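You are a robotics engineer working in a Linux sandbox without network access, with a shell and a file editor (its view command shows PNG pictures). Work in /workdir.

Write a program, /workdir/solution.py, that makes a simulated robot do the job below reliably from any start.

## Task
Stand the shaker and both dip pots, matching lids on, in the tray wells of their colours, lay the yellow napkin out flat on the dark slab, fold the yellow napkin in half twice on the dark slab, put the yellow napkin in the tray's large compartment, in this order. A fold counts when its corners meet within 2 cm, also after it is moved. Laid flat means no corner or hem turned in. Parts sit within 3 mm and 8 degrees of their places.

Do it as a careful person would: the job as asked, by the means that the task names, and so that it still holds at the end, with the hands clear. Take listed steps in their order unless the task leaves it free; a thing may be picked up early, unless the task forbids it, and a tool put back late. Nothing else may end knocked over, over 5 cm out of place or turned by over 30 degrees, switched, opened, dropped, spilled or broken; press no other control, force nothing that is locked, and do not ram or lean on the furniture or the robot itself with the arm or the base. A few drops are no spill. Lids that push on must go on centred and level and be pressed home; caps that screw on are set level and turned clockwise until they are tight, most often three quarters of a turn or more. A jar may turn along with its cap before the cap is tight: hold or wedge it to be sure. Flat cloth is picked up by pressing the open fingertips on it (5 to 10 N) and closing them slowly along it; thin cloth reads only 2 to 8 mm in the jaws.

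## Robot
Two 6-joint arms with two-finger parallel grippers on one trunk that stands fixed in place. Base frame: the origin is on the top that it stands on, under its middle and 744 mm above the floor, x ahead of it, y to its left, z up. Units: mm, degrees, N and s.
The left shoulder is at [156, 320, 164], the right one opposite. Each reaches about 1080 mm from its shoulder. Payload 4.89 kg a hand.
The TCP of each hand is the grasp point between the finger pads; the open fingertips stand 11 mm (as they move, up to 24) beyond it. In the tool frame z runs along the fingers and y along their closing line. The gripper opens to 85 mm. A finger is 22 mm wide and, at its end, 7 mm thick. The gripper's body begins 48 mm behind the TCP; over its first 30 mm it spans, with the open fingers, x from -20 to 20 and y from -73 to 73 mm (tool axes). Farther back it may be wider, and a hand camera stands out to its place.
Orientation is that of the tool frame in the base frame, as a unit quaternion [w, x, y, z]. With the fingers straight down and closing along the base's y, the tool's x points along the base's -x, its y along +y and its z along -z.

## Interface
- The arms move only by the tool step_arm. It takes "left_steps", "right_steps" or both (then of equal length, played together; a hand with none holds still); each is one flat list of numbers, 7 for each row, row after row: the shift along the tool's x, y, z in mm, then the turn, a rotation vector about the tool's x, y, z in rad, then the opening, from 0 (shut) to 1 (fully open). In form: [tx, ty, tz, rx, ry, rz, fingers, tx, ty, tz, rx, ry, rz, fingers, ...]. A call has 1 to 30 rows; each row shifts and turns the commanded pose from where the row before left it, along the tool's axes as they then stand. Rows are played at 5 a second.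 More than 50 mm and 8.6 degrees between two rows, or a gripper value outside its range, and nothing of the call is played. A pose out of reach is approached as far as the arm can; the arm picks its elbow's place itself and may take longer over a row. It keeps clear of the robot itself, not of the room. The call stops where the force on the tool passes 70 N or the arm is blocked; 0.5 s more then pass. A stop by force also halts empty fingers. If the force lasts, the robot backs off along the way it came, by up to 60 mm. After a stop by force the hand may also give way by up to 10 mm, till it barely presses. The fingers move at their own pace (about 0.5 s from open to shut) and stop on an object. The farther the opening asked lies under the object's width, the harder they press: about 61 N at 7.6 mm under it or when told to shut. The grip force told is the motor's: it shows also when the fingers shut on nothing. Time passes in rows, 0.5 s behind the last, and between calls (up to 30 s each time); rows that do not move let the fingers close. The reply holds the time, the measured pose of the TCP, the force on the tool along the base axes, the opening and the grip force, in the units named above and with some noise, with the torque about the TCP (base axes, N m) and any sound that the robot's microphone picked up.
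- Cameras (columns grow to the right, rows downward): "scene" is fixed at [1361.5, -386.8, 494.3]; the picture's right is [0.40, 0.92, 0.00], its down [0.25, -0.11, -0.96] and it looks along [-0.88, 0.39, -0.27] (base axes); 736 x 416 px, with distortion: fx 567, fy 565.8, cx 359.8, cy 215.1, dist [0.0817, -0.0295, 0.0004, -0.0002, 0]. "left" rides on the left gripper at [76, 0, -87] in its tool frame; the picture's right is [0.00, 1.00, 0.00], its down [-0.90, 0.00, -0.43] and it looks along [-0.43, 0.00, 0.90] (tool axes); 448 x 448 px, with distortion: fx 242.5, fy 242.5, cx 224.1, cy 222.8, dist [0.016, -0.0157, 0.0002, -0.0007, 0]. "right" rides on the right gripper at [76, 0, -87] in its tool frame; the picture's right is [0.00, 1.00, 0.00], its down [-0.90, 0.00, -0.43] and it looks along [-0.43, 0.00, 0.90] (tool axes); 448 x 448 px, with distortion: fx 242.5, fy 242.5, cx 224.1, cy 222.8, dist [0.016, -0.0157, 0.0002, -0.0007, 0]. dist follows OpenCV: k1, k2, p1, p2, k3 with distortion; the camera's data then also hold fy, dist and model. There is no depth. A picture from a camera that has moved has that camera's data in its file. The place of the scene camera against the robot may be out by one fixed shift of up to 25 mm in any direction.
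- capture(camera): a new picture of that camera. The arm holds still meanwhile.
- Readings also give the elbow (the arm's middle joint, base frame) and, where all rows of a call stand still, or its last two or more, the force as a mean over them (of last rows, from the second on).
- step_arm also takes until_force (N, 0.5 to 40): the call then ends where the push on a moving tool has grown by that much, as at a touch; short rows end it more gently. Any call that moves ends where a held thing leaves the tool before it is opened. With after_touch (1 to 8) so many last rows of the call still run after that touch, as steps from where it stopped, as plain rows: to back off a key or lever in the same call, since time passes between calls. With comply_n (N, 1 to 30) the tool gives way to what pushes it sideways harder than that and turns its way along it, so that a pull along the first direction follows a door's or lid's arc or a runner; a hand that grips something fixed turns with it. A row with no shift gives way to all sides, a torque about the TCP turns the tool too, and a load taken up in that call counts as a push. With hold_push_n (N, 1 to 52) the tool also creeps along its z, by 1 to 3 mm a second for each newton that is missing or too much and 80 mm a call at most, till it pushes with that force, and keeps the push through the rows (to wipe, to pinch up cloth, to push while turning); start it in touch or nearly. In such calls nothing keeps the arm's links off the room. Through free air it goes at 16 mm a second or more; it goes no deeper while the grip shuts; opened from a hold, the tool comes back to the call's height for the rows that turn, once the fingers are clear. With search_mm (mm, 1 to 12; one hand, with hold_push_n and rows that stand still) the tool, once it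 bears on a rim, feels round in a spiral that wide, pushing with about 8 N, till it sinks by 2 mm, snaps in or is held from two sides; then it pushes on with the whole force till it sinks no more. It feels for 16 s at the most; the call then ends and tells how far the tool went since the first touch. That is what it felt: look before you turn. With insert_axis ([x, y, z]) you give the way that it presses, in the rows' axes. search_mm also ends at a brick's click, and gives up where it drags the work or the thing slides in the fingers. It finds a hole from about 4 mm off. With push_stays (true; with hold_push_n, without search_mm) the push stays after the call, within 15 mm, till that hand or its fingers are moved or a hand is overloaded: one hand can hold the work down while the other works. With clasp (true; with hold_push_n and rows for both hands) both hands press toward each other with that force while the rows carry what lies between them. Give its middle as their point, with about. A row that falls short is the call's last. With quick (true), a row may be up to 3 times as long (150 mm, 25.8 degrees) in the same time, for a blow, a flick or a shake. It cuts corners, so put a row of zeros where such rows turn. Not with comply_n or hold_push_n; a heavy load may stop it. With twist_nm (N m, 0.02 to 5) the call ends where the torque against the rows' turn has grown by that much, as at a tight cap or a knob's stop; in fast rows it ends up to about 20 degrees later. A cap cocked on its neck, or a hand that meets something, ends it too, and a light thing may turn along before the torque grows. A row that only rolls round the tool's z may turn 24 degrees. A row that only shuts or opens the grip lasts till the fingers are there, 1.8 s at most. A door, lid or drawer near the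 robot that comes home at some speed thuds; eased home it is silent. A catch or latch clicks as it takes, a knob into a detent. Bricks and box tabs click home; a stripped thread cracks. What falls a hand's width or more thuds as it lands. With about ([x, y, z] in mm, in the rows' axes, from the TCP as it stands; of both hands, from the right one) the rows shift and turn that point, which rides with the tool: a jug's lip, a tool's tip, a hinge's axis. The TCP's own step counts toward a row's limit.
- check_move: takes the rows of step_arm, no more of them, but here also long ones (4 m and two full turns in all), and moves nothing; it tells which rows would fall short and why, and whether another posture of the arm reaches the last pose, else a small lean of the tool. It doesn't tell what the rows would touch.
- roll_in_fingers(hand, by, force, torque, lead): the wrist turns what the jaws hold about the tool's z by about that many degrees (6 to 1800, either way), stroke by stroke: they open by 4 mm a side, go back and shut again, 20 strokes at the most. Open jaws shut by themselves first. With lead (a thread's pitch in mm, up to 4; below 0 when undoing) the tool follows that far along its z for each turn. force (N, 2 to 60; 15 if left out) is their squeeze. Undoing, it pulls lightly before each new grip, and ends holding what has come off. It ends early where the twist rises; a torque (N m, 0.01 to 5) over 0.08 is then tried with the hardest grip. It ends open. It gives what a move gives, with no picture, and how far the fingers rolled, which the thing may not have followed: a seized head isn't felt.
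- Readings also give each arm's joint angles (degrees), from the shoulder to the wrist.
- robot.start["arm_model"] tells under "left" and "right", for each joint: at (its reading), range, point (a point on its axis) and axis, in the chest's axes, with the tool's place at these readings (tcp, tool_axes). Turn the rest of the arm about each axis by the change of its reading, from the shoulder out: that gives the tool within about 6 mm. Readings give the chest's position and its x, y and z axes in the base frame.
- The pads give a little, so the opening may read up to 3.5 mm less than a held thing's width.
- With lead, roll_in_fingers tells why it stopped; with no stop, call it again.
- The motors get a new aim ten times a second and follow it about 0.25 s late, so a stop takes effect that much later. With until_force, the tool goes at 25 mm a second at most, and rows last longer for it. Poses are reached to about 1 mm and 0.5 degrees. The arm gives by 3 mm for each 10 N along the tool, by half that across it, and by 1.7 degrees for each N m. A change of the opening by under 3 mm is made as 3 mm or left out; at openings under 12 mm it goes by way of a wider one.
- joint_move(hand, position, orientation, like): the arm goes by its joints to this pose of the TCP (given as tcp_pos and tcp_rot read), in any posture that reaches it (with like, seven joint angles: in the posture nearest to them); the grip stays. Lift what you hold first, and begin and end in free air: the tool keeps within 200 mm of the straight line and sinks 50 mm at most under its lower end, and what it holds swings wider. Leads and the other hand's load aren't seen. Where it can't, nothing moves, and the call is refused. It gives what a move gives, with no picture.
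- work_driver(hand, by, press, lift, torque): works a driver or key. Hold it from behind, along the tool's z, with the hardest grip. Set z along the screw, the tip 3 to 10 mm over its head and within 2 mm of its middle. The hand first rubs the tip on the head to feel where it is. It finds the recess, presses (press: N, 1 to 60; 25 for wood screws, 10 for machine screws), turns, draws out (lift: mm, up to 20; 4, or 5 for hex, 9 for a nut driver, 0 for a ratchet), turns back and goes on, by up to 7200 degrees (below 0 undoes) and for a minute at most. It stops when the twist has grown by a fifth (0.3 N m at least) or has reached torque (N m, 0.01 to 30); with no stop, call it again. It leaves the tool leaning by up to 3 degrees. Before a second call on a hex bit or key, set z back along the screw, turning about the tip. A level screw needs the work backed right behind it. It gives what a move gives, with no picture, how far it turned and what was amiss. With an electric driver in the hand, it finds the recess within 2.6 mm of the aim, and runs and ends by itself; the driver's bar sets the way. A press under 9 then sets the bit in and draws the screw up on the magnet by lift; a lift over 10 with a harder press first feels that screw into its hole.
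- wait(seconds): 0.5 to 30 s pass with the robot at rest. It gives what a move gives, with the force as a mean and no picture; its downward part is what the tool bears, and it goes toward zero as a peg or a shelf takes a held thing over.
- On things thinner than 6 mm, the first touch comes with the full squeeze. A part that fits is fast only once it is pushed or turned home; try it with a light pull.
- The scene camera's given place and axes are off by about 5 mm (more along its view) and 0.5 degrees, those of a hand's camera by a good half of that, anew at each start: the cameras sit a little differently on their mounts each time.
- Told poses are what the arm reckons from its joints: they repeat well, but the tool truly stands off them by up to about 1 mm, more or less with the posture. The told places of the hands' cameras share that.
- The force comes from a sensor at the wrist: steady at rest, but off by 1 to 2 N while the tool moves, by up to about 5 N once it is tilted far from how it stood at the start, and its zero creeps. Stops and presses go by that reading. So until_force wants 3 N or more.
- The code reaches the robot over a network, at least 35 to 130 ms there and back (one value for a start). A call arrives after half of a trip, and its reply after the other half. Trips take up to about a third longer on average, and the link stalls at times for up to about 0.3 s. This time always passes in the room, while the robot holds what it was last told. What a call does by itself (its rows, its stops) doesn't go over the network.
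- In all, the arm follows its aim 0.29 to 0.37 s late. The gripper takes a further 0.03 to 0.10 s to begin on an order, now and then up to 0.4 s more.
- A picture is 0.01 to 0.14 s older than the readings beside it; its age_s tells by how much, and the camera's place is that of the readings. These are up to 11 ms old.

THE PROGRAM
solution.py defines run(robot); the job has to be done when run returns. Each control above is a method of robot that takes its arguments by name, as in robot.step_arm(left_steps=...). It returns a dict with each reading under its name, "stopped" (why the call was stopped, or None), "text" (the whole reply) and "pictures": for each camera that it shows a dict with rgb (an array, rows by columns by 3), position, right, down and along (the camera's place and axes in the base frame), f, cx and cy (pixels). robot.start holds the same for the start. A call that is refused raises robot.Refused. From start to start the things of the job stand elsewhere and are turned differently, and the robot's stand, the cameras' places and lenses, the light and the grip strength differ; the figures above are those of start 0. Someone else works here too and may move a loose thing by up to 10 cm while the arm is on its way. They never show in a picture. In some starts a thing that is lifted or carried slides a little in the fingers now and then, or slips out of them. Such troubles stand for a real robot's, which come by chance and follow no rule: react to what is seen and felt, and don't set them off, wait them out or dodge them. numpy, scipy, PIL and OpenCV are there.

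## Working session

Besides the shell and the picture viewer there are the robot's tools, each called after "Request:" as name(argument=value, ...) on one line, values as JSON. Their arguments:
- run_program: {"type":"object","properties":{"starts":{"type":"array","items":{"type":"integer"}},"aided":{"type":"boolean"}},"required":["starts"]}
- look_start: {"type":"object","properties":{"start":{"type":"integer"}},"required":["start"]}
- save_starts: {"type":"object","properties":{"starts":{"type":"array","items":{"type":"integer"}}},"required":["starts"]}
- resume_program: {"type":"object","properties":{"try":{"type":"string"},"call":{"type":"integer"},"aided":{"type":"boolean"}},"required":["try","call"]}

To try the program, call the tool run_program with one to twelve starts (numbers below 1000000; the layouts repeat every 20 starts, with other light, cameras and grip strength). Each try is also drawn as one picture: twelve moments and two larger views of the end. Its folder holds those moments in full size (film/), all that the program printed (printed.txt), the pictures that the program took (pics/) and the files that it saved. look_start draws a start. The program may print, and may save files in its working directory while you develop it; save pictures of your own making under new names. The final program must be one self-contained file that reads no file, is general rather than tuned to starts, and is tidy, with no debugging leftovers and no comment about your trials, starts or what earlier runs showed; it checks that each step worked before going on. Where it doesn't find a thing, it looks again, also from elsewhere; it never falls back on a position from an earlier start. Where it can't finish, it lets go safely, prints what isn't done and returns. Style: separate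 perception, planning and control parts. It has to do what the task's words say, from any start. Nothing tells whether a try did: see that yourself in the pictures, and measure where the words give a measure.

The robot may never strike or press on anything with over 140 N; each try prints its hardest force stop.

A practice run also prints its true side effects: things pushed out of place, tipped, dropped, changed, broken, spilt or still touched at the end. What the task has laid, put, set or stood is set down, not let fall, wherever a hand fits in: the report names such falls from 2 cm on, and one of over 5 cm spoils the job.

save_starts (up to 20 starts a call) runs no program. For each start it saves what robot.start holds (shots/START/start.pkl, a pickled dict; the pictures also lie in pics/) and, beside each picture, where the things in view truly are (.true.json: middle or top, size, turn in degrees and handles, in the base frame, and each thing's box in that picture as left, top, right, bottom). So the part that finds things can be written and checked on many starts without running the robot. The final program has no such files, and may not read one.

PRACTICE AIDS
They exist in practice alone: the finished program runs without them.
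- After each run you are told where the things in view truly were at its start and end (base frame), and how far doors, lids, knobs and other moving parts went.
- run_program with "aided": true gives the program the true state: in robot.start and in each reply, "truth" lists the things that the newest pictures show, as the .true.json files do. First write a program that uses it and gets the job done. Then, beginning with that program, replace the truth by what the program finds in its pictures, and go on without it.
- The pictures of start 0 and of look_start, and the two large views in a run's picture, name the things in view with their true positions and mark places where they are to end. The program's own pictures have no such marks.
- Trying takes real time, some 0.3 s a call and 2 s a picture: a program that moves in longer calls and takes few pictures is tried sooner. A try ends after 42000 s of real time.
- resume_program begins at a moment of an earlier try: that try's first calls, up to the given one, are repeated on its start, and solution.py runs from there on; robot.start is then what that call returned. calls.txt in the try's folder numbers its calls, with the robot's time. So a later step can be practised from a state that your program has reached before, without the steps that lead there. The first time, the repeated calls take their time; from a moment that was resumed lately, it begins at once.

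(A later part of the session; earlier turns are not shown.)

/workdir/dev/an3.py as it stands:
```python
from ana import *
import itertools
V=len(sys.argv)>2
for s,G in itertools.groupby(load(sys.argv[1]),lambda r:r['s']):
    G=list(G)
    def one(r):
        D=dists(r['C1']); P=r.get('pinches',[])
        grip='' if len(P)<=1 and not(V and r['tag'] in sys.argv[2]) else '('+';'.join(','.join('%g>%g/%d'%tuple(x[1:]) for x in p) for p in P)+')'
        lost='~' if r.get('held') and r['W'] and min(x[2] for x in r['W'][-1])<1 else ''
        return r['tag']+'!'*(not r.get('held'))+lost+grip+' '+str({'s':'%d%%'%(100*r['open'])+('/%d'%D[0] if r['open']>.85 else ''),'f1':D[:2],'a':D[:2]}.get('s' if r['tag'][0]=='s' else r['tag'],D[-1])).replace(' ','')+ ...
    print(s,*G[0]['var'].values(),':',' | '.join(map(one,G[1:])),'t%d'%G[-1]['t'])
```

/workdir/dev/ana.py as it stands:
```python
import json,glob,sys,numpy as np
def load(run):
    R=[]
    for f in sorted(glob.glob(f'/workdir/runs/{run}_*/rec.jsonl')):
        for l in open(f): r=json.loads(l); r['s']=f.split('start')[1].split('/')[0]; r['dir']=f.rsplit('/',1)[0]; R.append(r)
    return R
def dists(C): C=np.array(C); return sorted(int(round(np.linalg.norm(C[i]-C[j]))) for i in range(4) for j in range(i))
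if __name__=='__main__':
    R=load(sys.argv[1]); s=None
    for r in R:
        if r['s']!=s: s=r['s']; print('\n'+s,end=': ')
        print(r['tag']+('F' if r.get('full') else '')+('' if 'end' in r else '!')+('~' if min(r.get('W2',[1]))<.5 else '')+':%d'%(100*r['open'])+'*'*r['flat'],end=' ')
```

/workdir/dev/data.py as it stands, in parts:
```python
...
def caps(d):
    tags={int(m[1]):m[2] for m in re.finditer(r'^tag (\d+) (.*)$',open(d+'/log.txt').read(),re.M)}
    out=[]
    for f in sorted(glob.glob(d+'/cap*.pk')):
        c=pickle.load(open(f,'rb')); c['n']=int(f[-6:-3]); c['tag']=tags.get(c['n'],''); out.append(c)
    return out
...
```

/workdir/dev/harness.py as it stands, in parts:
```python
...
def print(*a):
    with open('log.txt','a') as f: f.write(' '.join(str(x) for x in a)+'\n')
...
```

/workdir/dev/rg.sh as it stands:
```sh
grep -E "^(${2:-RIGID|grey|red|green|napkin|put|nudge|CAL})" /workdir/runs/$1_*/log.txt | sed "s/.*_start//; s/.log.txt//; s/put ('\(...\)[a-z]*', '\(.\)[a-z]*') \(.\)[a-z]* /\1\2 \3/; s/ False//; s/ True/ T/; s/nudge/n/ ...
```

```bash
cd /workdir; bash dev/rg.sh 041 "DROP|Trouble|put|RIGID|left" 1100; cd dev; python3 an3.py 041 | cut -c1-700
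```

```text
2701: Trouble  let fall. | DROP grey shaker cap 60 tilt 98 z -8 at [-288.  -10.] found (2.8, 97) astray | gres l-55 2.1 2.4 | gres l0 0.1 3.2 | redp r0 3.2 1.8 | Trouble  the fingers didn't get round the green pot. | grep l15 1.1 1.0 | redl l0 -1.1 0.6 T | Trouble  a move stopped in row 15 (left hand)  the held thing left the tool; the commanded pose is now the measured one. | DROP green lid cap 117 tilt 142 z 1 at [-431.   50.] found (0.3, 140) astray | Trouble  the fingers didn't get round the green lid. | DROP green lid cap 140 tilt 142 z 1 at [-415.   63.] found (2.4, 146) astray | Trouble  the fingers didn't get round the green lid. | DROP green lid cap 163 tilt 142 z 1 at [-413.   33.] found (1.1, 145) astray | Trouble  the fingers didn't get round the green lid. | left | RIGID 1.1/z6/t0 1.7/z6/t0 1.2/z6/t0 0.0/z40/t0 248.2/z-16/t142 |
2706: Trouble  the tray isn't to be seen. | Trouble  let fall. | DROP grey shaker cap 58 tilt 79 z 5 at [-51. -88.] found (0.8, 78) astray | gres l-30 4.9 2.6 | gres r15 4.3 2.2 | redp l30 0.0 0.2 | grep r30 -0.1 0.9 | redl r45 5.0 1.0 T | Trouble  let fall. | DROP green lid cap 92 tilt 0 z 6 at [-67.  74.] found (0.7, 0)  | Trouble  a move stopped in row 24 (left hand)  the held thing left the tool; the commanded pose is now the measured one. | DROP green lid cap 127 tilt 142 z 7 at [-27. -21.] found (1.8, 140) astray | Trouble  the green pot isn't to be seen. | DROP green lid cap 165 tilt 142 z 7 at [  8. -24.] found None astray | grep r0 2.9 1.1 | grep l30 0.7 1.0 | Trouble  the green lid isn't to be seen. | left | RIGID 0.1/z6/t0 0.1/z6/t0 0.1/z6/t0 1.0/z38/t0 181.8/z-12/t142 |
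2710: Trouble  let fall. | DROP grey shaker cap 48 tilt 87 z 3 at [-142.  -22.] found (0.3, 83) astray | gres l-55 2.1 1.0 | gres l0 0.9 1.7 | redp l0 0.2 0.9 | grep r15 0.4 0.4 | redl r30 -1.2 1.3 T | Trouble  let fall. | DROP green lid cap 77 tilt 0 z 0 at [-118.  144.] found (0.5, 0)  | grel l0 -1.1 1.0 T | left T | RIGID 1.8/z6/t0 0.3/z6/t0 2.6/z6/t0 1.0/z39/t0 1.4/z39/t0 |
2713: Trouble  let fall. | DROP grey shaker cap 52 tilt 98 z -7 at [-145.  242.] found (1.1, 96) astray | gres l-55 1.5 2.9 | gres l0 0.6 1.9 | Trouble  the fingers didn't get round the red pot. | Trouble  a move stopped in row 3 (left hand)  the held thing left the tool; the commanded pose is now the measured one. | redp l0 0.4 0.9 | grep r30 0.2 0.4 | redl l0 1.9 0.9 T | Trouble  let fall. | DROP green lid cap 118 tilt 11 z 44 at [-157.   76.] found (10.5, 168) astray | Trouble  the green pot isn't to be seen. | DROP green lid cap 140 tilt 11 z 44 at [-157.   76.] found (3.6, 16) astray | Trouble  the green pot isn't to be seen. | left | RIGID 1.3/z5/t0 0.5/z5/t0 0.7/z5/t0 2.2/z40/t0 2.0/z37/t11 |
2715: Trouble  a move stopped in row 2 (right hand)  the held thing left the tool; the commanded pose is now the measured one. | Trouble  let fall. | DROP grey shaker cap 65 tilt 87 z 1 at [-172.  -13.] found (1.6, 87) astray | Trouble  the grey shaker doesn't come home. | DROP grey shaker cap 90 tilt 87 z 1 at [-172.  -13.] found (1.5, 85) astray | Trouble  a move stopped in row 3 (left hand)  the held thing left the tool; the commanded pose is now the measured one. | DROP grey shaker cap 110 tilt 87 z 1 at [-165.  -16.] found (2.2, 87) astray | gres l-30 7.4 6.7 | gres l15 13.1 3.9 | redp r0 3.4 0.9 | grep l15 0.1 0.9 | redl r0 -2.1 1.5 T | Trouble  let fall. | DROP green lid cap 141 tilt 0 z 49 at [-178.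   93.] found None astray | Trouble  the green lid isn't to be seen. | left | RIGID 1.4/z6/t0 0.9/z6/t0 1.3/z6/t0 2.0/z42/t0 21.0/z50/t0 |
2718: Trouble  the fingers didn't get round the grey shaker. | Trouble  the fingers didn't get round the grey shaker. | Trouble  the grey shaker isn't where it should be. | Trouble  the fingers didn't get round the grey shaker. | Trouble  the fingers didn't get round the grey shaker. | Trouble  no arm reaches both the grey shaker and its place. | left | RIGID 752.8/z0/t0 755.9/z0/t0 778.3/z0/t0 132.9/z0/t0 229.7/z0/t0 |
2720: Trouble  let fall. | DROP grey shaker cap 46 tilt 0 z 0 at [449. 125.] found (1.7, 0)  | gres l30 0.6 2.4 | redp l30 -0.2 1.0 | grep l45 -0.1 1.0 | Trouble  a move stopped in row 18 (left hand)  the held thing left the tool; the commanded pose is now the measured one. | redl l0 -1.9 1.1 T | grel l0 -1.4 1.7 T | left T | RIGID 0.8/z5/t0 0.8/z5/t0 1.0/z5/t0 1.0/z39/t0 2.0/z39/t0 |
2724: Trouble  let fall. | DROP grey shaker cap 46 tilt 0 z 0 at [-229. -189.] found (1.6, 0)  | gres l0 0.3 1.2 | redp r15 2.2 0.7 | grep r15 1.0 0.8 | redl l45 -2.2 0.7 T | grel r15 0.6 0.8 T | left T | RIGID 1.3/z6/t0 2.2/z6/t0 1.3/z6/t0 2.0/z43/t0 1.0/z43/t0 |
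2729: Trouble  let fall. | DROP grey shaker cap 50 tilt 87 z 3 at [-167.   56.] found (1.3, 84) astray | gres l55 2.7 4.8 | gres r15 -0.4 2.2 | redp l0 1.0 0.8 | Trouble  the fingers didn't get round the green pot. | grep r0 -0.8 0.6 | redl r30 -2.2 1.6 T | grel r45 -1.8 1.8 T | left T | RIGID 1.5/z7/t0 1.9/z6/t0 0.8/z6/t0 2.0/z43/t0 1.0/z43/t0 |
2731: Trouble  a move stopped in row 30 (left hand)  the held thing left the tool; the commanded pose is now the measured one. | DROP grey shaker cap 51 tilt 98 z -8 at [-426. -182.] found (2.2, 95) astray | gres l-55 3.2 2.7 | gres l0 0.0 1.0 | redp r0 0.4 1.6 | grep r15 -0.4 1.3 | redl l45 -1.8 0.4 T | Trouble  the fingers didn't get round the green lid. | grel r30 -1.0 1.9 T | left T | RIGID 0.9/z6/t0 1.2/z6/t0 0.6/z6/t0 1.4/z40/t0 1.0/z40/t0 |
2734: Trouble  let fall. | DROP grey shaker cap 57 tilt 41 z -60746 at [2777. 9320.] found (61515.6, 85) astray | Trouble  no arm reaches both the grey shaker and its place. | DROP grey shaker cap 77 tilt 41 z -60746 at [2770. 9323.] found (61532.4, 0)  | Trouble  the fingers didn't get round the grey shaker. | DROP grey shaker cap 104 tilt 41 z -60746 at [2777. 9321.] found (61521.5, 81) astray | Trouble  no arm reaches both the grey shaker and its place. | DROP grey shaker cap 129 tilt 41 z -60746 at [2777. 9320.] found (61532.4, 0)  | Trouble  the fingers didn't get round the grey shaker. | DROP grey shaker cap 153 tilt 41 z -60746 at [2777. 9320.] found (61532.4, 0)  | Trouble  the fingers didn't get round the grey shaker. | left | RIGID 9772.3/z-60760/t41 1014.6/z0/t0 953.1/z0/t0 267.5/z0/t0 106.2/z0/t0 |
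2737: Trouble  let fall. | DROP grey shaker cap 50 tilt 87 z 1 at [-163.   23.] found (3.7, 87) astray | put TURN left -90 | gres l-55 1.5 1.0 | gres l30 0.1 1.1 | redp l0 0.3 0.8 | grep r0 1.0 0.6 | redl l0 -1.7 1.6 T | grel r0 -1.3 0.4 T | left T | RIGID 2.0/z6/t0 2.4/z6/t0 0.9/z6/t0 1.0/z44/t0 1.0/z44/t0 |

2701 : st 45%=0 | s 53%=0 | sl 56%=0 | s 56%=0 | st(0>0/65;2>1.7/45) 33%=0 | st 39%=0 | st 39%=0 | st 27%=0 | st 28%=0 | st 41%=0 | sl 43%=0 | s 72%=0 | s 73%=0 t2013
2706 : s 68%=0 | sl 70%=0 | sh 95%/313=1 | sm 95%/313=1 | f1 [8,13]=2 | a [9,13]=2 | f2 10=3 | b 14=3 | in 10=4 t2156
2710 : s 67%=0 | sl 66%=0 | sh 94%/294=0 | sl 96%/295=0 | sh 99%/315=1 | sm 98%/314=1 | f1 [6,14]=2 | a [5,19]=2 | f2 11=3 | b 13=3 | in 13=0 t1419
2713 : s 67%=0 | sl 68%=0 | sh 96%/318=1 | sm 97%/317=1 | f1 [7,7]=2 | a [6,7]=2 | f2 8=3 | b 14=3 | in 9=4 t1575
2715 : s 68%=0 | sl 68%=0 | sh 94%/311=1 | sm 95%/311=1 | f1 [12,16]=2 | a [10,16]=2 | f2 15=3 | b 21=3 | in 13=4 t1753
2718 : s 67%=0 | sl 67%=0 | sh 95%/311=1 | sm 95%/313=1 | f1 [7,14]=2 | a [6,17]=2 | f2 23=3 | b 24=3 | in 13=4 t1702
2720 : s 66%=0 | sl 66%=0 | sh 97%/317=1 | sm 99%/321=1 | sm 100%/315=1 | sm 97%/313=1 | sm 98%/314=1 | sm 97%/313=1 | sm 98%/314=1 | sm 97%/314=1 | sm 99%/315=1 | sm 96%/314=1 | sm 98%/315=1 t1230
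2724 : s 68%=0 | sl 67%=0 | sh 98%/318=1 | sm 96%/320=1 | f1 [1,4]=2 | a [2,4]=2 | f2 9=3 | b 16=3 | in 10=4 t1108
2729 : s 67%=0 | sl 67%=0 | sh 98%/315=1 | sm 97%/317=1 | f1 [4,9]=2 | a [8,9]=2 | f2 8=3 | b 14=3 | in 9=4 t1338
2731 : s 65%=0 | sl 65%=0 | sh 98%/315=1 | sm 98%/314=1 | f1 [5,9]=2 | a [7,12]=2 | f2 22=3 | b 24=3 | in 23=4 t1283
2734 : s 65%=0 | sl 65%=0 | sh 98%/315=1 | sm 97%/320=1 | f1 [7,7]=2 | a [7,8]=2 | f2 7=3 | b 8=3 | in 7=0 t1598
2737 : s 70%=0 | sl 70%=0 | sh 97%/318=1 | sm 97%/318=1 | f1 [8,9]=2 | a [9,9]=2 | f2 7=3 | b 10=3 | in 11=4 t1330
```

```bash
cd /workdir; cat src/60_rigid.py
```

```text
# ======================================================================================
# The job: shaker, pots and lids
# ======================================================================================

class Setting:
    """Stands the shaker and the pots in their wells and puts the lids on."""

    ORDER = (("grey", "shaker"), ("red", "pot"), ("green", "pot"), ("red", "lid"), ("green", "lid"))
    TRIES, WAYS = 9, 9
    PACE = 20

    def __init__(self, eyes):
        self.eyes, self.arms, self.planner, self.site = eyes, eyes.arms, eyes.planner, eyes.site

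    def run(self):
        """Brings one thing after the other home; after any trouble it takes stock again. Returns whether all are home."""
        for _ in range(self.TRIES):
            try:
                self.eyes.take_stock()
                for key in self.undone():
                    self.bring(key)
                    self.site.seated.append(key)
                return True
            except Trouble as trouble:
                print("Trouble: %s." % trouble)
                self.arms.let_go()
                self.planner.unreached.clear()
        return False

    def undone(self):
        return [key for key in self.ORDER if key not in self.site.seated]

    def bring(self, key):
        """Takes a thing to its place by the first way that the arms can go. One that fell or sits askew is stood up first."""
        if key not in self.site.things:
            raise Trouble("the %s %s isn't to be seen" % key)
        holder = holder_of(self.site.tray, key)
        for _ in range(self.WAYS):
            thing = self.site.things[key]
            askew = key in self.site.astray or span(thing.foot, holder.foot) < 2 * holder.shape.girth
            plan = None if askew else self.plan(thing, holder.seat())
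            try:
                if plan is None:
                    self.pass_over(thing, holder.seat())
                elif self.carry(thing, holder.seat(), *plan, holder):
                    return
            except NoWay:
                self.arms.let_go()
        raise Trouble("the %s %s doesn't come home" % key)

    def joints(self):
        return {hand: self.arms.joints(hand) for hand in HANDS}

    def plan(self, thing, foot):
        return self.planner.transfer(thing, foot, self.joints())

    def pass_over(self, thing, goal):
        """Stands a thing on a bare part of the slab, where it can be gripped anew, or else lays it there the right way round."""
        spots = [spot for view in self.eyes.look(self.site.slab.centre, 480) for spot in bare_spots(view, self.site)]
        for spot in spots:
            plan = self.plan(thing, spot)
            if plan and self.plan(thing.stood_on(spot), goal):
                self.carry(thing, spot, *plan)
                return
        turning = first(self.planner.turning(thing, spot, self.joints()) for spot in spots if thing.axis[2] < 0.9)
        if turning is None:
            raise Trouble("no arm reaches both the %s %s and its place" % thing.key)
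        self.turn_round(thing, *turning)

    def turn_round(self, thing, hand, take_rot, put_rot, laid):
        self.take(hand, thing, take_rot)
        self.hover(hand, laid, put_rot)
        self.put(hand, laid, put_rot)
        self.site.things[thing.key] = self.eyes.find_fallen(thing.key, laid) or laid

    def carry(self, thing, foot, hand, way, holder=None):
        """Takes a thing to a place, or into its holder there. Returns whether it is seen and felt to sit right."""
        if holder:
            self.hover(hand, thing.stood_on(foot), way[-1].rot)
            foot = self.measure([self.eyes.view(hand)], holder).seat()
        thing = self.take(hand, thing, way[0].rot, way)
        try:
            self.arms.move(*[{hand: pose} for pose in way], step=self.PACE)
            proud = self.put(hand, thing.stood_on(foot), way[-1].rot, holder)
        except Trouble:
            if self.holds(hand, thing):
                self.arms.back_along(hand, way, self.PACE)
                self.put(hand, thing, way[0].rot)
            raise
        thing = thing.stood_on(foot)
        views = self.eyes.look(thing.circle(), 250, hands=(hand, OTHER[hand]))
        thing = self.site.things[thing.key] = self.measure(views, thing)
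        self.site.astray.discard(thing.key)
        print("put", thing.key, hand, round(np.degrees(np.arcsin(way[0].rot[2, 0]))), round(proud, 1), round(span(thing.foot, foot), 1), thing.kind == "lid" and sits_level(*views, thing))  # DEBUG
        return span(thing.foot, foot) < (6.5 if proud < 2 else 4) and (thing.kind != "lid" or sits_level(*views, thing))

    def hover(self, hand, thing, rot, way=()):
        """Brings a hand to look at a thing, from where it can come down on it and go on along a way."""
        look, *descent = grip_line(thing, rot, self.site.level)
        self.arms.travel({hand: look}, [{hand: pose} for pose in (*descent, *way[::len(way) // 26 + 1])])

    @staticmethod
    def measure(views, thing):
        seen = first(measure_thing(view, thing) for view in views)
        if seen is None:
            raise Trouble("the %s %s isn't where it should be" % thing.key)
        return seen

    def holds(self, hand, thing):
        return abs(self.arms.width(hand) - thing.shape.width) < 5.5

    def take(self, hand, thing, rot, way=()):
        """Grips a thing and lifts it; one that stands is looked at once more first. Returns it as it was found."""
        arms = self.arms
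        self.hover(hand, thing, rot, way)
        if thing.key not in self.site.astray:
            thing = self.measure([self.eyes.view(hand)], thing)
        look, over, near, hold = grip_line(thing, rot, self.site.level)
        wide = min(thing.shape.width + GRIP_MARGIN, FULL_OPENING)
        arms.move({hand: (over, wide)}, {hand: near}, step=30)
        self.site.astray.add(thing.key)
        if arms.glide({hand: hold}, step=5, until_force=6):
            arms.glide({hand: shifted(arms.aim[hand], 3 * UP)})
        deep_enough = arms.aim[hand].pos[2] - hold.pos[2] < 0.17 * thing.shape.height
        if deep_enough:
            arms.grip({hand: thing.shape.width - 10})
        if not (deep_enough and self.holds(hand, thing)):
            arms.grip({hand: wide})
            arms.move({hand: near}, {hand: over}, {hand: look})
            raise Trouble("the fingers didn't get round the %s %s" % thing.key)
        arms.move({hand: near}, step=13)
        return thing

    def put(self, hand, thing, rot, holder=None):
        """Sets the held thing down on its foot's place and lets go. Returns how much too high it came to rest."""
        arms = self.arms
        look, over, near, hold = grip_line(thing, rot, self.site.level)
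        if not self.holds(hand, thing):
            raise Trouble("the %s %s slipped out of the fingers" % thing.key)
        arms.move({hand: near})
        proud = self.lower(hand, hold)
        if holder and not -5 < proud < 0.4 * thing.shape.height:
            raise Trouble("the %s %s doesn't meet its seat" % thing.key)
        if holder and proud > 2:
            proud = self.feel_in(hand, hold, proud)
        arms.grip({hand: thing.shape.width + 16})
        arms.move({hand: shifted(arms.aim[hand], 26 * UP)}, {hand: over}, *[{hand: (look, FULL_OPENING)}] * 3, step=30)
        return proud

    def feel_in(self, hand, hold, proud):
        """Tries the places round a pose for one where the thing sinks in. With none, it has only slid in the fingers."""
        for aside in (*2.4 * spokes(6)[[0, 3, 1, 4, 2, 5]] @ turn(UP, bearing(hold.rot[:, 1]) + 90).T, 0):
            now = self.lower(hand, shifted(hold, aside))
            print("nudge", round(proud, 1), round(now, 1))  # DEBUG
            if now < proud - 2:
                break
        return now

    def lower(self, hand, hold):
        """Brings a hand over a pose, and down till it bears on something. Returns how far above the pose that is."""
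        arms, raised = self.arms, shifted(self.arms.aim[hand], 2 * UP)
        arms.glide({hand: raised}, {hand: Pose(at_height(hold.pos, raised.pos[2]), hold.rot)})
        arms.touch(hand, raised.pos[2] - hold.pos[2] + 9, step=1.5)
        return arms.pose(hand).pos[2] - hold.pos[2]
```

```bash
cd /workdir; cut -c1-150 runs/041_start2718/log.txt | sed -n 38,110p | grep -v "cap0" ; cat dev/wp.py
```

```text
  #39 t65.7 step L [284.6, 363.7, 175.5] F[-0.9, 0.5, -0.1] w85.1 g0  
  #41 t68.7 step L [366.9, 364.1, 385.6] F[0.2, 0.1, -0.4] w85.1 g0  
  #43 t70.8 step L [393.3, 191.8, 366.6] F[-0.1, 0.8, -1.0] w85.1 g0  
  #44 t75.7 step R [108.4, 92.0, 386.4] F[0.1, -0.6, 0.1] w85.1 g0  
  #46 t79.1 step R [307.9, -109.0, 386.0] F[0.2, -0.3, -0.4] w85.1 g0  
  #48 t82.5 step R [145.6, -284.2, 385.1] F[-0.2, 0.4, 0.3] w85.1 g0  
  #50 t84.9 step R [365.6, -404.6, 385.9] F[-0.2, 0.1, 0.2] w85.1 g0  
  #52 t90.0 step L [263.4, 340.5, 175.6] F[-0.1, 0.5, 0.1] w85.1 g0  
  #54 t93.0 step R [271.8, -431.0, 196.9] F[-0.4, 0.5, 0.9] w85.1 g0  
  #56 t96.8 step R [484.2, -325.9, 197.0] F[-0.9, -0.2, 0.4] w85.1 g0  
  #58 t100.6 step R [226.9, -305.9, 164.9] F[0.0, 0.5, 0.6] w85.1 g0  
  #60 t103.5 step R [279.9, -256.4, 164.3] F[-0.1, 0.3, 0.3] w85.1 g0  
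  #62 t106.3 step R [386.8, -362.8, 213.7] F[-0.7, 0.3, 0.4] w85.1 g0  
  #64 t108.8 step L [440.4, 286.1, 366.6] F[-0.4, 0.4, -0.3] w85.1 g0  
  #65 t113.5 step R [179.7, 314.2, 214.6] F[-0.3, 0.0, 0.3] w85.1 g0  
  #67 t117.7 step R [494.1, -165.3, 414.7] F[-0.2, 0.1, 0.2] w85.1 g0  
  #68 t120.2 step L [184.5, 187.1, 212.7] F[-0.7, 0.6, 0.1] w85.1 g0  
  #70 t122.5 step L [278.2, 350.9, 219.9] F[-0.3, 0.5, -1.2] w85.1 g0  
  #72 t125.2 step R [354.2, -18.7, 365.5] F[-0.4, -0.3, 0.8] w85.1 g0  
  #74 t132.3 step L [545.6, 284.1, 414.8] F[-0.4, 1.2, -0.1] w85.1 g0  
  #75 t135.2 step R [267.6, 310.8, 212.9] F[0.1, -0.8, 0.0] w85.1 g0  
  #78 t137.2 step R [240.7, 382.4, 93.7] F[-0.2, -0.1, 0.1] w60.1 g0  
  #79 t139.1 step R [241.7, 381.1, 67.8] F[0.1, 0.1, -0.2] w60.1 g0  
  #80 t140.4 step R [241.7, 381.1, 67.6] F[0.0, 0.0, 0.4] w26.0 g0  
  #81 t141.7 step R [241.7, 381.1, 67.6] F[0.0, 0.1, 0.0] w60.1 g0  
  #82 t143.5 step R [265.7, 309.7, 211.4] F[-0.4, 0.1, 0.2] w60.1 g0  
Trouble: the fingers didn't get round the grey shaker.
  #83 t144.8 step L [545.4, 284.6, 414.9] F[-0.3, 1.3, -0.2] w85.1 g0 R [265.9, 309.9, 211.5] F[-0.5, -0.5, -0.2] w80.1 g0  
  #84 t146.5 step L [545.4, 284.5, 414.9] F[-0.5, 1.3, 0.0] w85.1 g0 R [265.9, 309.9, 211.4] F[-0.4, -0.3, -0.2] w85.1 g0  
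  #85 t150.7 step R [570.9, -143.5, 498.2] F[-0.2, 0.4, -0.1] w85.1 g0  
  #86 t152.9 step L [356.1, 404.3, 385.2] F[-0.8, 1.4, -0.2] w85.1 g0  
  #88 t155.0 step L [439.8, 285.4, 367.0] F[-0.8, 0.4, -0.4] w85.1 g0  
  #89 t159.3 step R [153.7, 125.7, 384.2] F[0.0, 0.6, 0.7] w85.1 g0  
  #91 t161.9 step R [366.6, -97.9, 385.0] F[-0.1, 0.4, 0.0] w85.1 g0  
  #93 t168.2 step R [194.4, -985.5, 497.5] F[-0.2, 0.0, -0.1] w85.1 g0  
  #94 t172.5 step L [146.2, -307.1, 384.3] F[0.1, 1.5, -0.8] w85.1 g0  
  #96 t176.7 step L [571.4, 144.0, 497.8] F[0.0, 0.2, 0.2] w85.1 g0  
  #97 t180.6 step R [358.7, -465.8, 384.8] F[0.0, 0.1, 0.7] w85.1 g0  
  #99 t187.4 step L [293.6, 383.7, 174.6] F[-0.3, 0.7, -0.3] w85.1 g0  
  #101 t190.5 step R [271.9, -466.5, 196.8] F[-0.4, 0.5, 0.4] w85.1 g0  
  #103 t193.8 step R [468.1, -333.8, 197.2] F[-0.2, -0.2, 0.4] w85.1 g0  
  #105 t198.0 step R [226.4, -306.5, 164.6] F[0.3, 0.4, 0.3] w85.1 g0  
  #107 t200.9 step R [279.8, -258.3, 164.8] F[-0.8, 0.5, 0.4] w85.1 g0  
  #109 t205.0 step L [494.7, 164.3, 415.0] F[0.2, 1.3, -1.0] w85.1 g0  
  #110 t209.1 step R [181.9, 317.3, 213.4] F[-0.3, -0.2, 0.5] w85.1 g0  
"""python3 dev/wp.py RUN tagregex startregex cols [size]: raw wrist pictures"""
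import sys,glob,re,pickle,cv2,numpy as np
a=sys.argv; ims=[]; sz=int(a[5]) if len(a)>5 else 300
for d in sorted(glob.glob('runs/%s_*'%a[1])):
    if not re.search(a[3],d.split('start')[1]): continue
    for l in open(d+'/log.txt'):
        w=l.split()
        if w and w[0]=='tag' and re.search(a[2],w[2]):
            im=cv2.resize(np.asarray(pickle.load(open(d+'/cap%03d.pk'%int(w[1]),'rb'))['pic']['rgb'])[...,::-1],(sz,sz),interpolation=cv2.INTER_AREA)
            ims.append(cv2.putText(im,d[-3:]+' '+' '.join(w[2:]),(2,13),0,.45,(255,255,0)))
n=int(a[4]); ims+=[ims[0]*0]*(-len(ims)%n); cv2.imwrite('/tmp/m.png',np.vstack([np.hstack(ims[i:i+n]) for i in range(0,len(ims),n)]))
```

```bash
cd /workdir; cat > dev/caps.py <<'E'
"""python3 dev/caps.py RUNDIR cols size n n n ...: raw wrist pictures by number"""
import sys,pickle,cv2,numpy as np
a=sys.argv; sz=int(a[3]); ims=[]
for n in a[4:]:
    im=cv2.resize(np.asarray(pickle.load(open(a[1]+'/cap%03d.pk'%int(n),'rb'))['pic']['rgb'])[...,::-1],(sz,sz),interpolation=cv2.INTER_AREA)
    ims.append(cv2.putText(im,n,(2,13),0,.45,(255,255,0)))
n=int(a[2]); ims+=[ims[0]*0]*(-len(ims)%n); cv2.imwrite('/tmp/m.png',np.vstack([np.hstack(ims[i:i+n]) for i in range(0,len(ims),n)]))
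E
grep -n "cap0[123]" runs/041_start2718/log.txt | sed -n 4,32p | tr '\n' ' '; python3 dev/caps.py runs/041_start2718 3 400 14 19 25 32 33 35; python3 -c "
import pickle
for n in (14,19,25,33,35):
    d=pickle.load(open('runs/041_start2718/cap%03d.pk'%n,'rb')); print(n,[ (k) for k in d], d['truth']['pepper shaker'] if 'truth' in d else None)
"
```

```text
27:  #27 cap013 left 29:  #29 cap014 left 32:  #32 cap015 right 34:  #34 cap016 right 36:  #36 cap017 right 38:  #38 cap018 right 40:  #40 cap019 left 42:  #42 cap020 left 45:  #45 cap021 right 47:  #47 cap022 right 49:  #49 cap023 right 51:  #51 cap024 right 53:  #53 cap025 left 55:  #55 cap026 right 57:  #57 cap027 right 59:  #59 cap028 right 61:  #61 cap029 right 63:  #63 cap030 right 66:  #66 cap031 right 69:  #69 cap032 left 71:  #71 cap033 left 73:  #73 cap034 right 76:  #77 cap035 right 87:  #87 cap036 left 90:  #90 cap037 right 92:  #92 cap038 right 95:  #95 cap039 left 14 ['pic', 'truth', 'cam', 'read'] {'name': 'pepper shaker', 'centre': [342.0, -363.0, 20.0], 'size': [49.0, 49.0, 59.0], 'yaw': -177.0, 'tilt': 0, 'foot_top_z': [-9.0, 50.0]}
19 ['pic', 'truth', 'cam', 'read'] {'name': 'pepper shaker', 'centre': [342.0, -363.0, 20.0], 'size': [49.0, 49.0, 59.0], 'yaw': -177.0, 'tilt': 0, 'foot_top_z': [-9.0, 50.0]}
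25 ['pic', 'truth', 'cam', 'read'] {'name': 'pepper shaker', 'centre': [342.0, -363.0, 20.0], 'size': [49.0, 49.0, 59.0], 'yaw': -177.0, 'tilt': 0, 'foot_top_z': [-9.0, 50.0]}
33 ['pic', 'truth', 'cam', 'read'] {'name': 'pepper shaker', 'centre': [342.0, -363.0, 20.0], 'size': [49.0, 49.0, 59.0], 'yaw': -177.0, 'tilt': 0, 'foot_top_z': [-9.0, 50.0]}
35 ['pic', 'truth', 'cam', 'read'] {'name': 'pepper shaker', 'centre': [342.0, -363.0, 20.0], 'size': [49.0, 49.0, 59.0], 'yaw': -177.0, 'tilt': 0, 'foot_top_z': [-9.0, 50.0]}
```

View /tmp/m.png

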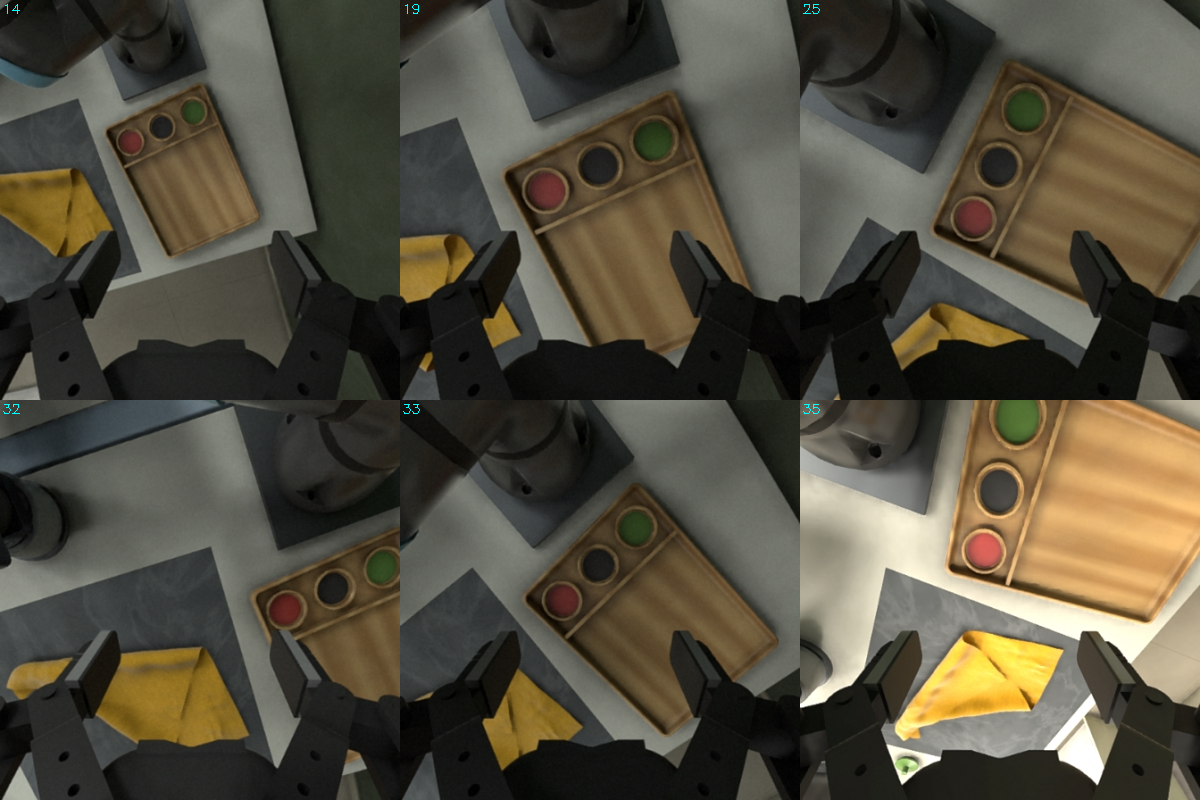

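```bash
cd /workdir; cat src/55_eyes.py src/17_strays.py
```

```text
class Eyes:
    """Takes the hand cameras to where they are needed, and keeps the site up to date with what they show."""

    CALIBRATION_VIEWS = ((-90, 400, 17), (0, 430, 40), (90, 400, 17), (180, 330, 5))  # yaw, distance, tilt
    THINGS = (("red", "pot"), ("green", "pot"), ("red", "lid"), ("green", "lid"), ("grey", "shaker"))

    def __init__(self, arms):
        self.arms, self.planner, self.site = arms, arms.planner, arms.planner.site
        self.mounts = {hand: np.zeros(6) for hand in HANDS}
        self.whites = {hand: 1.0 for hand in HANDS}
        self.overviews = []

    def view(self, hand):
        own, other = (arm_shape(side, self.arms.joints(side))[1] for side in (hand, OTHER[hand]))
        return View(self.arms.picture(hand), self.mounts[hand], self.whites[hand], joined(part(own, ARM), other, TRUNK))

    def aim_at(self, target, distance, hands=None, yaws=range(0, 360, 20), tilts=(17, 32, 2), sight=17):
        """Brings a camera to look at a place, from above if it can. Returns its hand, or None."""
        hands = hands or (HANDS if target[1] > 150 else HANDS[::-1])
        for tilt, hand, _ in itertools.product(tilts, hands, range(2)):
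            rots = np.array([tool_rot(yaw, tilt) for yaw in yaws])
            pose = self.planner.view_pose(hand, np.asarray(target, float), distance, self.arms.joints(hand), rots, sight)
            if pose is not None:
                try:
                    self.arms.travel({hand: pose}, cone=view_cone(pose, target))
                    return hand
                except NoWay:
                    continue
        return None

    def look(self, target, distance, **how):
        """A view of a place, in a list that is empty if no camera gets there."""
        hand = self.aim_at(target, distance, **how)
        return [self.view(hand)] if hand else []

    def _assume_wall(self, normal):
        """Till the table's end has been seen, the room is taken to end where the left arm does."""
        links = arm_shape("left", self.arms.joints("left"))[1]
        self.site.wall = normal, (np.maximum(links.starts @ normal, links.ends @ normal) + links.radii).max() + 18

    def _slab_pictures(self, hand, slab):
        """Pictures of the whole slab from all sides, and close ones of its front corners."""
        for yaw, distance, tilt in self.CALIBRATION_VIEWS:
            if self.aim_at(slab.centre, distance, [hand], MIRROR[hand][1] * (yaw + np.arange(-40, 41, 20)), (tilt, 17)):
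                yield self.arms.picture(hand)
        for left in (0.65, -0.65):
            if self.aim_at(slab.centre + slab.half * slab.axes() @ [0.8, left, 0], 280, [hand], slab.yaw + np.arange(-40, 41, 20)):
                yield self.arms.picture(hand)

    def find_bearings(self):
        """Finds the slab, and by its edges the table's height and how the cameras truly sit."""
        self._assume_wall(np.array([0.0, 1.0, 0.0]))
        slab = first(find_slab(view) for side in (-40, 140, -200) for view in self.look((320, side, 0), 520))
        if slab is None:
            raise Trouble("the dark slab isn't to be seen")
        self.site.slab = slab
        self._assume_wall(slab.axes()[:, 1])
        pictures = [(hand, picture) for hand in HANDS[::-1] for picture in self._slab_pictures(hand, slab)]
        self.site.slab, self.mounts = calibrate(pictures, slab)
        self.site.level = self.site.slab.centre[2]
        views = {hand: [View(picture, self.mounts[hand]) for side, picture in pictures if side == hand] for hand in HANDS}
        self.whites = {hand: table_white(views[hand], self.site.slab) if views[hand] else 1.0 for hand in HANDS}
        self.site.brink = find_brink(views["left"] + views["right"], self.site.slab)
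        if self.site.brink is None:
            raise Trouble("the table's front edge isn't to be seen")

    def survey(self):
        """Looks over the whole table, each time from other places, and finds its end."""
        slab, self.overviews = self.site.slab, []
        for ahead, left in ((0, 430), (-200, 130), (20, -130), (-200, -350), (60, -450)):
            target = slab.centre + slab.axes() @ at_height((ahead, left) + self.planner.random.uniform(-30, 30, 2), 0)
            self.overviews += self.look(target, 500)
        self.site.wall = find_wall(self.overviews, slab) or self.site.wall
        self.site.bare = bare_reach(self.overviews, self.site.grid())

    def take_stock(self):
        """Finds the tray and all things anew, and makes sure of each from close by. A fallen thing may hide a well."""
        self.survey()
        site = self.site
        pattern = site.tray or tray_from_wells(site.level * UP, at_height((2 * WELL_PITCH, 0), site.level), 90)
        guess = find_tray(self.overviews, site.grid(), pattern, ["well", "pot", "lid"] if site.tray else ["well"])
        likely = guess and (not site.tray or span(guess.compartment.centre, site.tray.compartment.centre) < 160)
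        tray = self.see_tray(guess) if likely else None
        if not (tray or site.astray):
            raise Trouble("the tray isn't to be seen")
        site.tray = tray or site.tray
        tops = {key[0]: in_place(site.tray, key) for key in site.seated}
        full = [colour for colour, top in tops.items() if self.first_seen([top, top])]
        site.seated = [key for key in site.seated if key[0] in full]
        site.things = {key: in_place(site.tray, key) for key in site.seated}
        for key in sorted(self.THINGS, key=lambda key: key in site.astray):
            found = site.things.get(key) or self.find(key)
            if found:
                site.things[key] = found

    def first_seen(self, guesses):
        return first(measure_thing(view, guess) for guess in guesses for view in self.look(guess.circle(), 270))

    def find(self, key):
        """A thing as it stands or, if it has gone astray, as it lies; None if it isn't to be seen."""
        site, grid = self.site, self.site.grid()
        guesses = likely_things(self.overviews, grid, site.free_room(grid) < 20, *key, site.tray.scale)
        standing = self.first_seen([guess.stood_on(site.ground(guess.foot)) for guess in guesses] + [in_place(site.tray, key)])
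        found = self.find_fallen(key, standing) or standing if key in site.astray else standing
        if standing and np.linalg.norm(found.foot - standing.foot) < 5:
            site.astray.discard(key)
            return standing
        site.astray.add(key)
        return found

    def find_fallen(self, key, guess):
        """A thing in whatever way it lies, sought first where it is guessed to stand; None if it isn't to be seen."""
        site, grid, pattern = self.site, self.site.grid(), in_place(self.site.tray, key)
        places = likely_fallen(self.overviews, grid, site.free_room(grid, wells=False) < 0, pattern)
        best, least = None, 0.42
        for place in [guess.middle(), *places] if guess else places:
            views = [view for yaw in (0, 120, 240)
                     for view in self.look(place, 270, yaws=yaw + np.arange(-40, 41, 20), tilts=(-12, 47))]
            if len(views) > 1:
                thing, score = fit_fallen(views, pattern, place)
                room_before, room_now = site.free_room(np.array([place, thing.middle()]), wells=False)
                if score > least and room_now > min(room_before, 0) - 12:
                    best, least = thing, score
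            if least > 0.6:
                break
        return best

    def see_tray(self, guess):
        return first(measure_tray(view, guess) for view in self.look(guess.wells["grey"].foot, 290))

    def check_tray(self):
        """Finds the tray anew unless it is seen to stand where it did."""
        known, seen = self.site.tray, self.see_tray(self.site.tray)
        if seen is None or max(span(well.foot, known.wells[colour].foot) for colour, well in seen.wells.items()) > 6:
            self.take_stock()

    def see_napkin(self, place, reach):
        """The napkin from above, which is thought to lie within a reach of a place; else it is sought farther."""
        site, views = self.site, []
        squarely = site.slab.yaw + np.add.outer((0, 90, 180, 270), (-15, 0, 15)).ravel()
        for distance, off in ((max(2.35 * reach, 280), 0), (520, 0), (520, 130), (520, 130), (520, 200)):
            target = site.ground(place[:2] + off * heading(self.planner.random.uniform(0, 360)))
            views += (self.look(target, distance, yaws=squarely, tilts=(8, 20), sight=8)
                      or self.look(target, distance, tilts=(8, 20, 32), sight=8))
            grid = level_grid(place, 600, 1.0, site.ground(place)[2] + 3)
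            napkin = views and find_napkin(views, grid, site.on_tray(grid))
            if napkin:
                return napkin
        raise Trouble("the napkin isn't to be seen")


# ======================================================================================
# Perception: things that have fallen
# ======================================================================================

# Profiles, as heights and the radii there: of the whole things, and of the shaker's cap, a pot's mouth and a lid's knob.
BODIES = {
    "shaker": ((0, 2, 11, 33, 57, 58.5), (23, 24.3, 24.3, 17.4, 17.4, 15.5)),
    "pot": ((0, 2, 11, 25, 40, 41), (23, 24.3, 24.3, 27.2, 27.2, 26.2)),
    "lid": ((0, 5, 5.5, 8.5, 14, 26.5), (23, 23, 27.2, 27.2, 7, 7.3)),
}
HEADS = {"shaker": ((49, 57, 58.5), (17.4, 17.4, 15.5)), "pot": ((40, 41), (24, 24)), "lid": ((15, 26.5), (7, 7.3))}


@functools.lru_cache
def outlines(profile, count=30):
    """The places that make a round body's outline, for each degree by which it is seen from its axis toward its x."""
    heights, found = np.linspace(profile[0][0], profile[0][-1], 60), []
    skin = np.vstack([np.interp(height, *profile) * spokes(360) + height * UP for height in heights])
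    for angle in range(181):
        x, y, z = ((skin - heights.mean() * UP) @ turn([0, 1, 0], angle)).T
        x, y = x / x.max() / (300 - z), y / y.max() / (300 - z)
        slots = np.round(np.arctan2(y, x) / np.pi * count) % (2 * count)
        found.append(skin[np.ravel(ndimage.maximum_position(np.hypot(x, y), slots, range(0, 2 * count, 2)))])
    return np.array(found)


def likeness(view, thing, middles, axes, slack):
    """How well a view shows a thing's outlines, to within `slack`, for each of some places of its middle and axes."""
    sights, scores = unit(view.origin - middles), 0.0
    aside, angles = unit(np.cross(axes, sights)), np.degrees(np.arccos(dot(axes, sights))).round().astype(int)
    frames = thing.scale * np.stack([np.cross(aside, axes), aside, axes], 1)
    for profiles, widest, weight in ((BODIES, 180, 0.65), (HEADS, 90, 0.35)):
        rims = (outlines(profiles[thing.kind])[np.minimum(angles, widest)] - SHAPES[thing.kind].height / 2 * UP) @ frames
        along = slack * unit(np.roll(rims, -1, axis=1) - np.roll(rims, 1, axis=1))
        outward = slack * unit(np.cross(along, sights[:, None]))
        seen = np.array([view.colours(middles[:, None] + rims + off) for off in (-outward, outward, -along, along)])
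        across, lengthwise = ((tone(seen[1::2]) - tone(seen[::2])) ** 2).sum(-1)
        filled = 1.0 if thing.kind == "shaker" else tint(seen[0], thing.colour)  # its sides mirror what is round it
        scores += weight * np.nan_to_num(filled * across / (across + 2 * lengthwise + 0.03)).mean(1)
    return scores * capped(view, middles, frames) if thing.kind == "shaker" else scores


def capped(view, middles, frames):
    """How surely a view shows a light cap on a dark grey body, for shakers that have their x turned toward it."""
    marks = np.vstack([radius * spokes(12)[[-1, 0, 1]] + up * UP for up, radius in ((26, 16), (-18, 24), (-4, 20), (10, 18))])
    cap, body = (np.median(seen, axis=1) for seen in np.split(view.colours(middles[:, None] + marks @ frames), [3], axis=1))
    greys = ramp(np.ptp(tone(cap), axis=-1), 0.7, 0.2) * ramp(np.ptp(tone(body), axis=-1), 1.2, 0.2)
    dark = ramp(body.mean(-1) / np.nanpercentile(view.rgb[::4, ::4], 90), 0.8, 0.5)
    return np.nan_to_num(ramp((tone(cap) - tone(body)).mean(-1), 0, 0.4) * greys * dark)


def likely_fallen(views, grid, barred, thing):
    """Where over a grid the middle of a standing or lying thing may be, the likeliest place first."""
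    middles, total, weight = grid[::3, ::3][~barred[::3, ::3]] + thing.shape.height / 2 * UP, 0.0, 0.4
    for view in views:
        shown, scores = np.isfinite(view.colours(middles[:, None] + 20 * spokes(4))).all((1, 2)), np.zeros(len(middles))
        if shown.any():
            places = middles[shown]
            scores[shown] = np.max([likeness(view, thing, places, axis + 0 * places, 5) for axis in (UP, *spokes(12))], axis=0)
        total, weight = total + scores ** 2, weight + shown
    return [place for place, score in peaks(np.sqrt(total / weight), middles, 40, 5) if score > 0.25]


def fit_fallen(views, thing, place):
    """The thing near a place, as close views from several sides show it to stand or lie, and how well they do."""
    random = np.random.default_rng(0)
    middles, axes = random.uniform(place - 18, place + 18, (30000, 3)), unit(random.normal(0.4 * UP, 1, (30000, 3)))
    for slack in (5, 4, 3.5, 3, 2.5, 2, 1.6, 1.3, 1.1, 1):
        scores = np.mean([likeness(view, thing, middles, axes, slack) for view in views], axis=0)
        best = np.resize(np.argsort(-scores)[:int(25 * slack ** 2)], 8000)
        found = thing._replace(foot=middles[best[0]] - thing.shape.height / 2 * axes[best[0]], axis=axes[best[0]])
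        middles, axes = random.normal(middles[best], 0.5 * slack), unit(random.normal(axes[best], 0.03 * slack))
    return found.righted() if found.axis[2] > 0.99 else found, scores.max()
```

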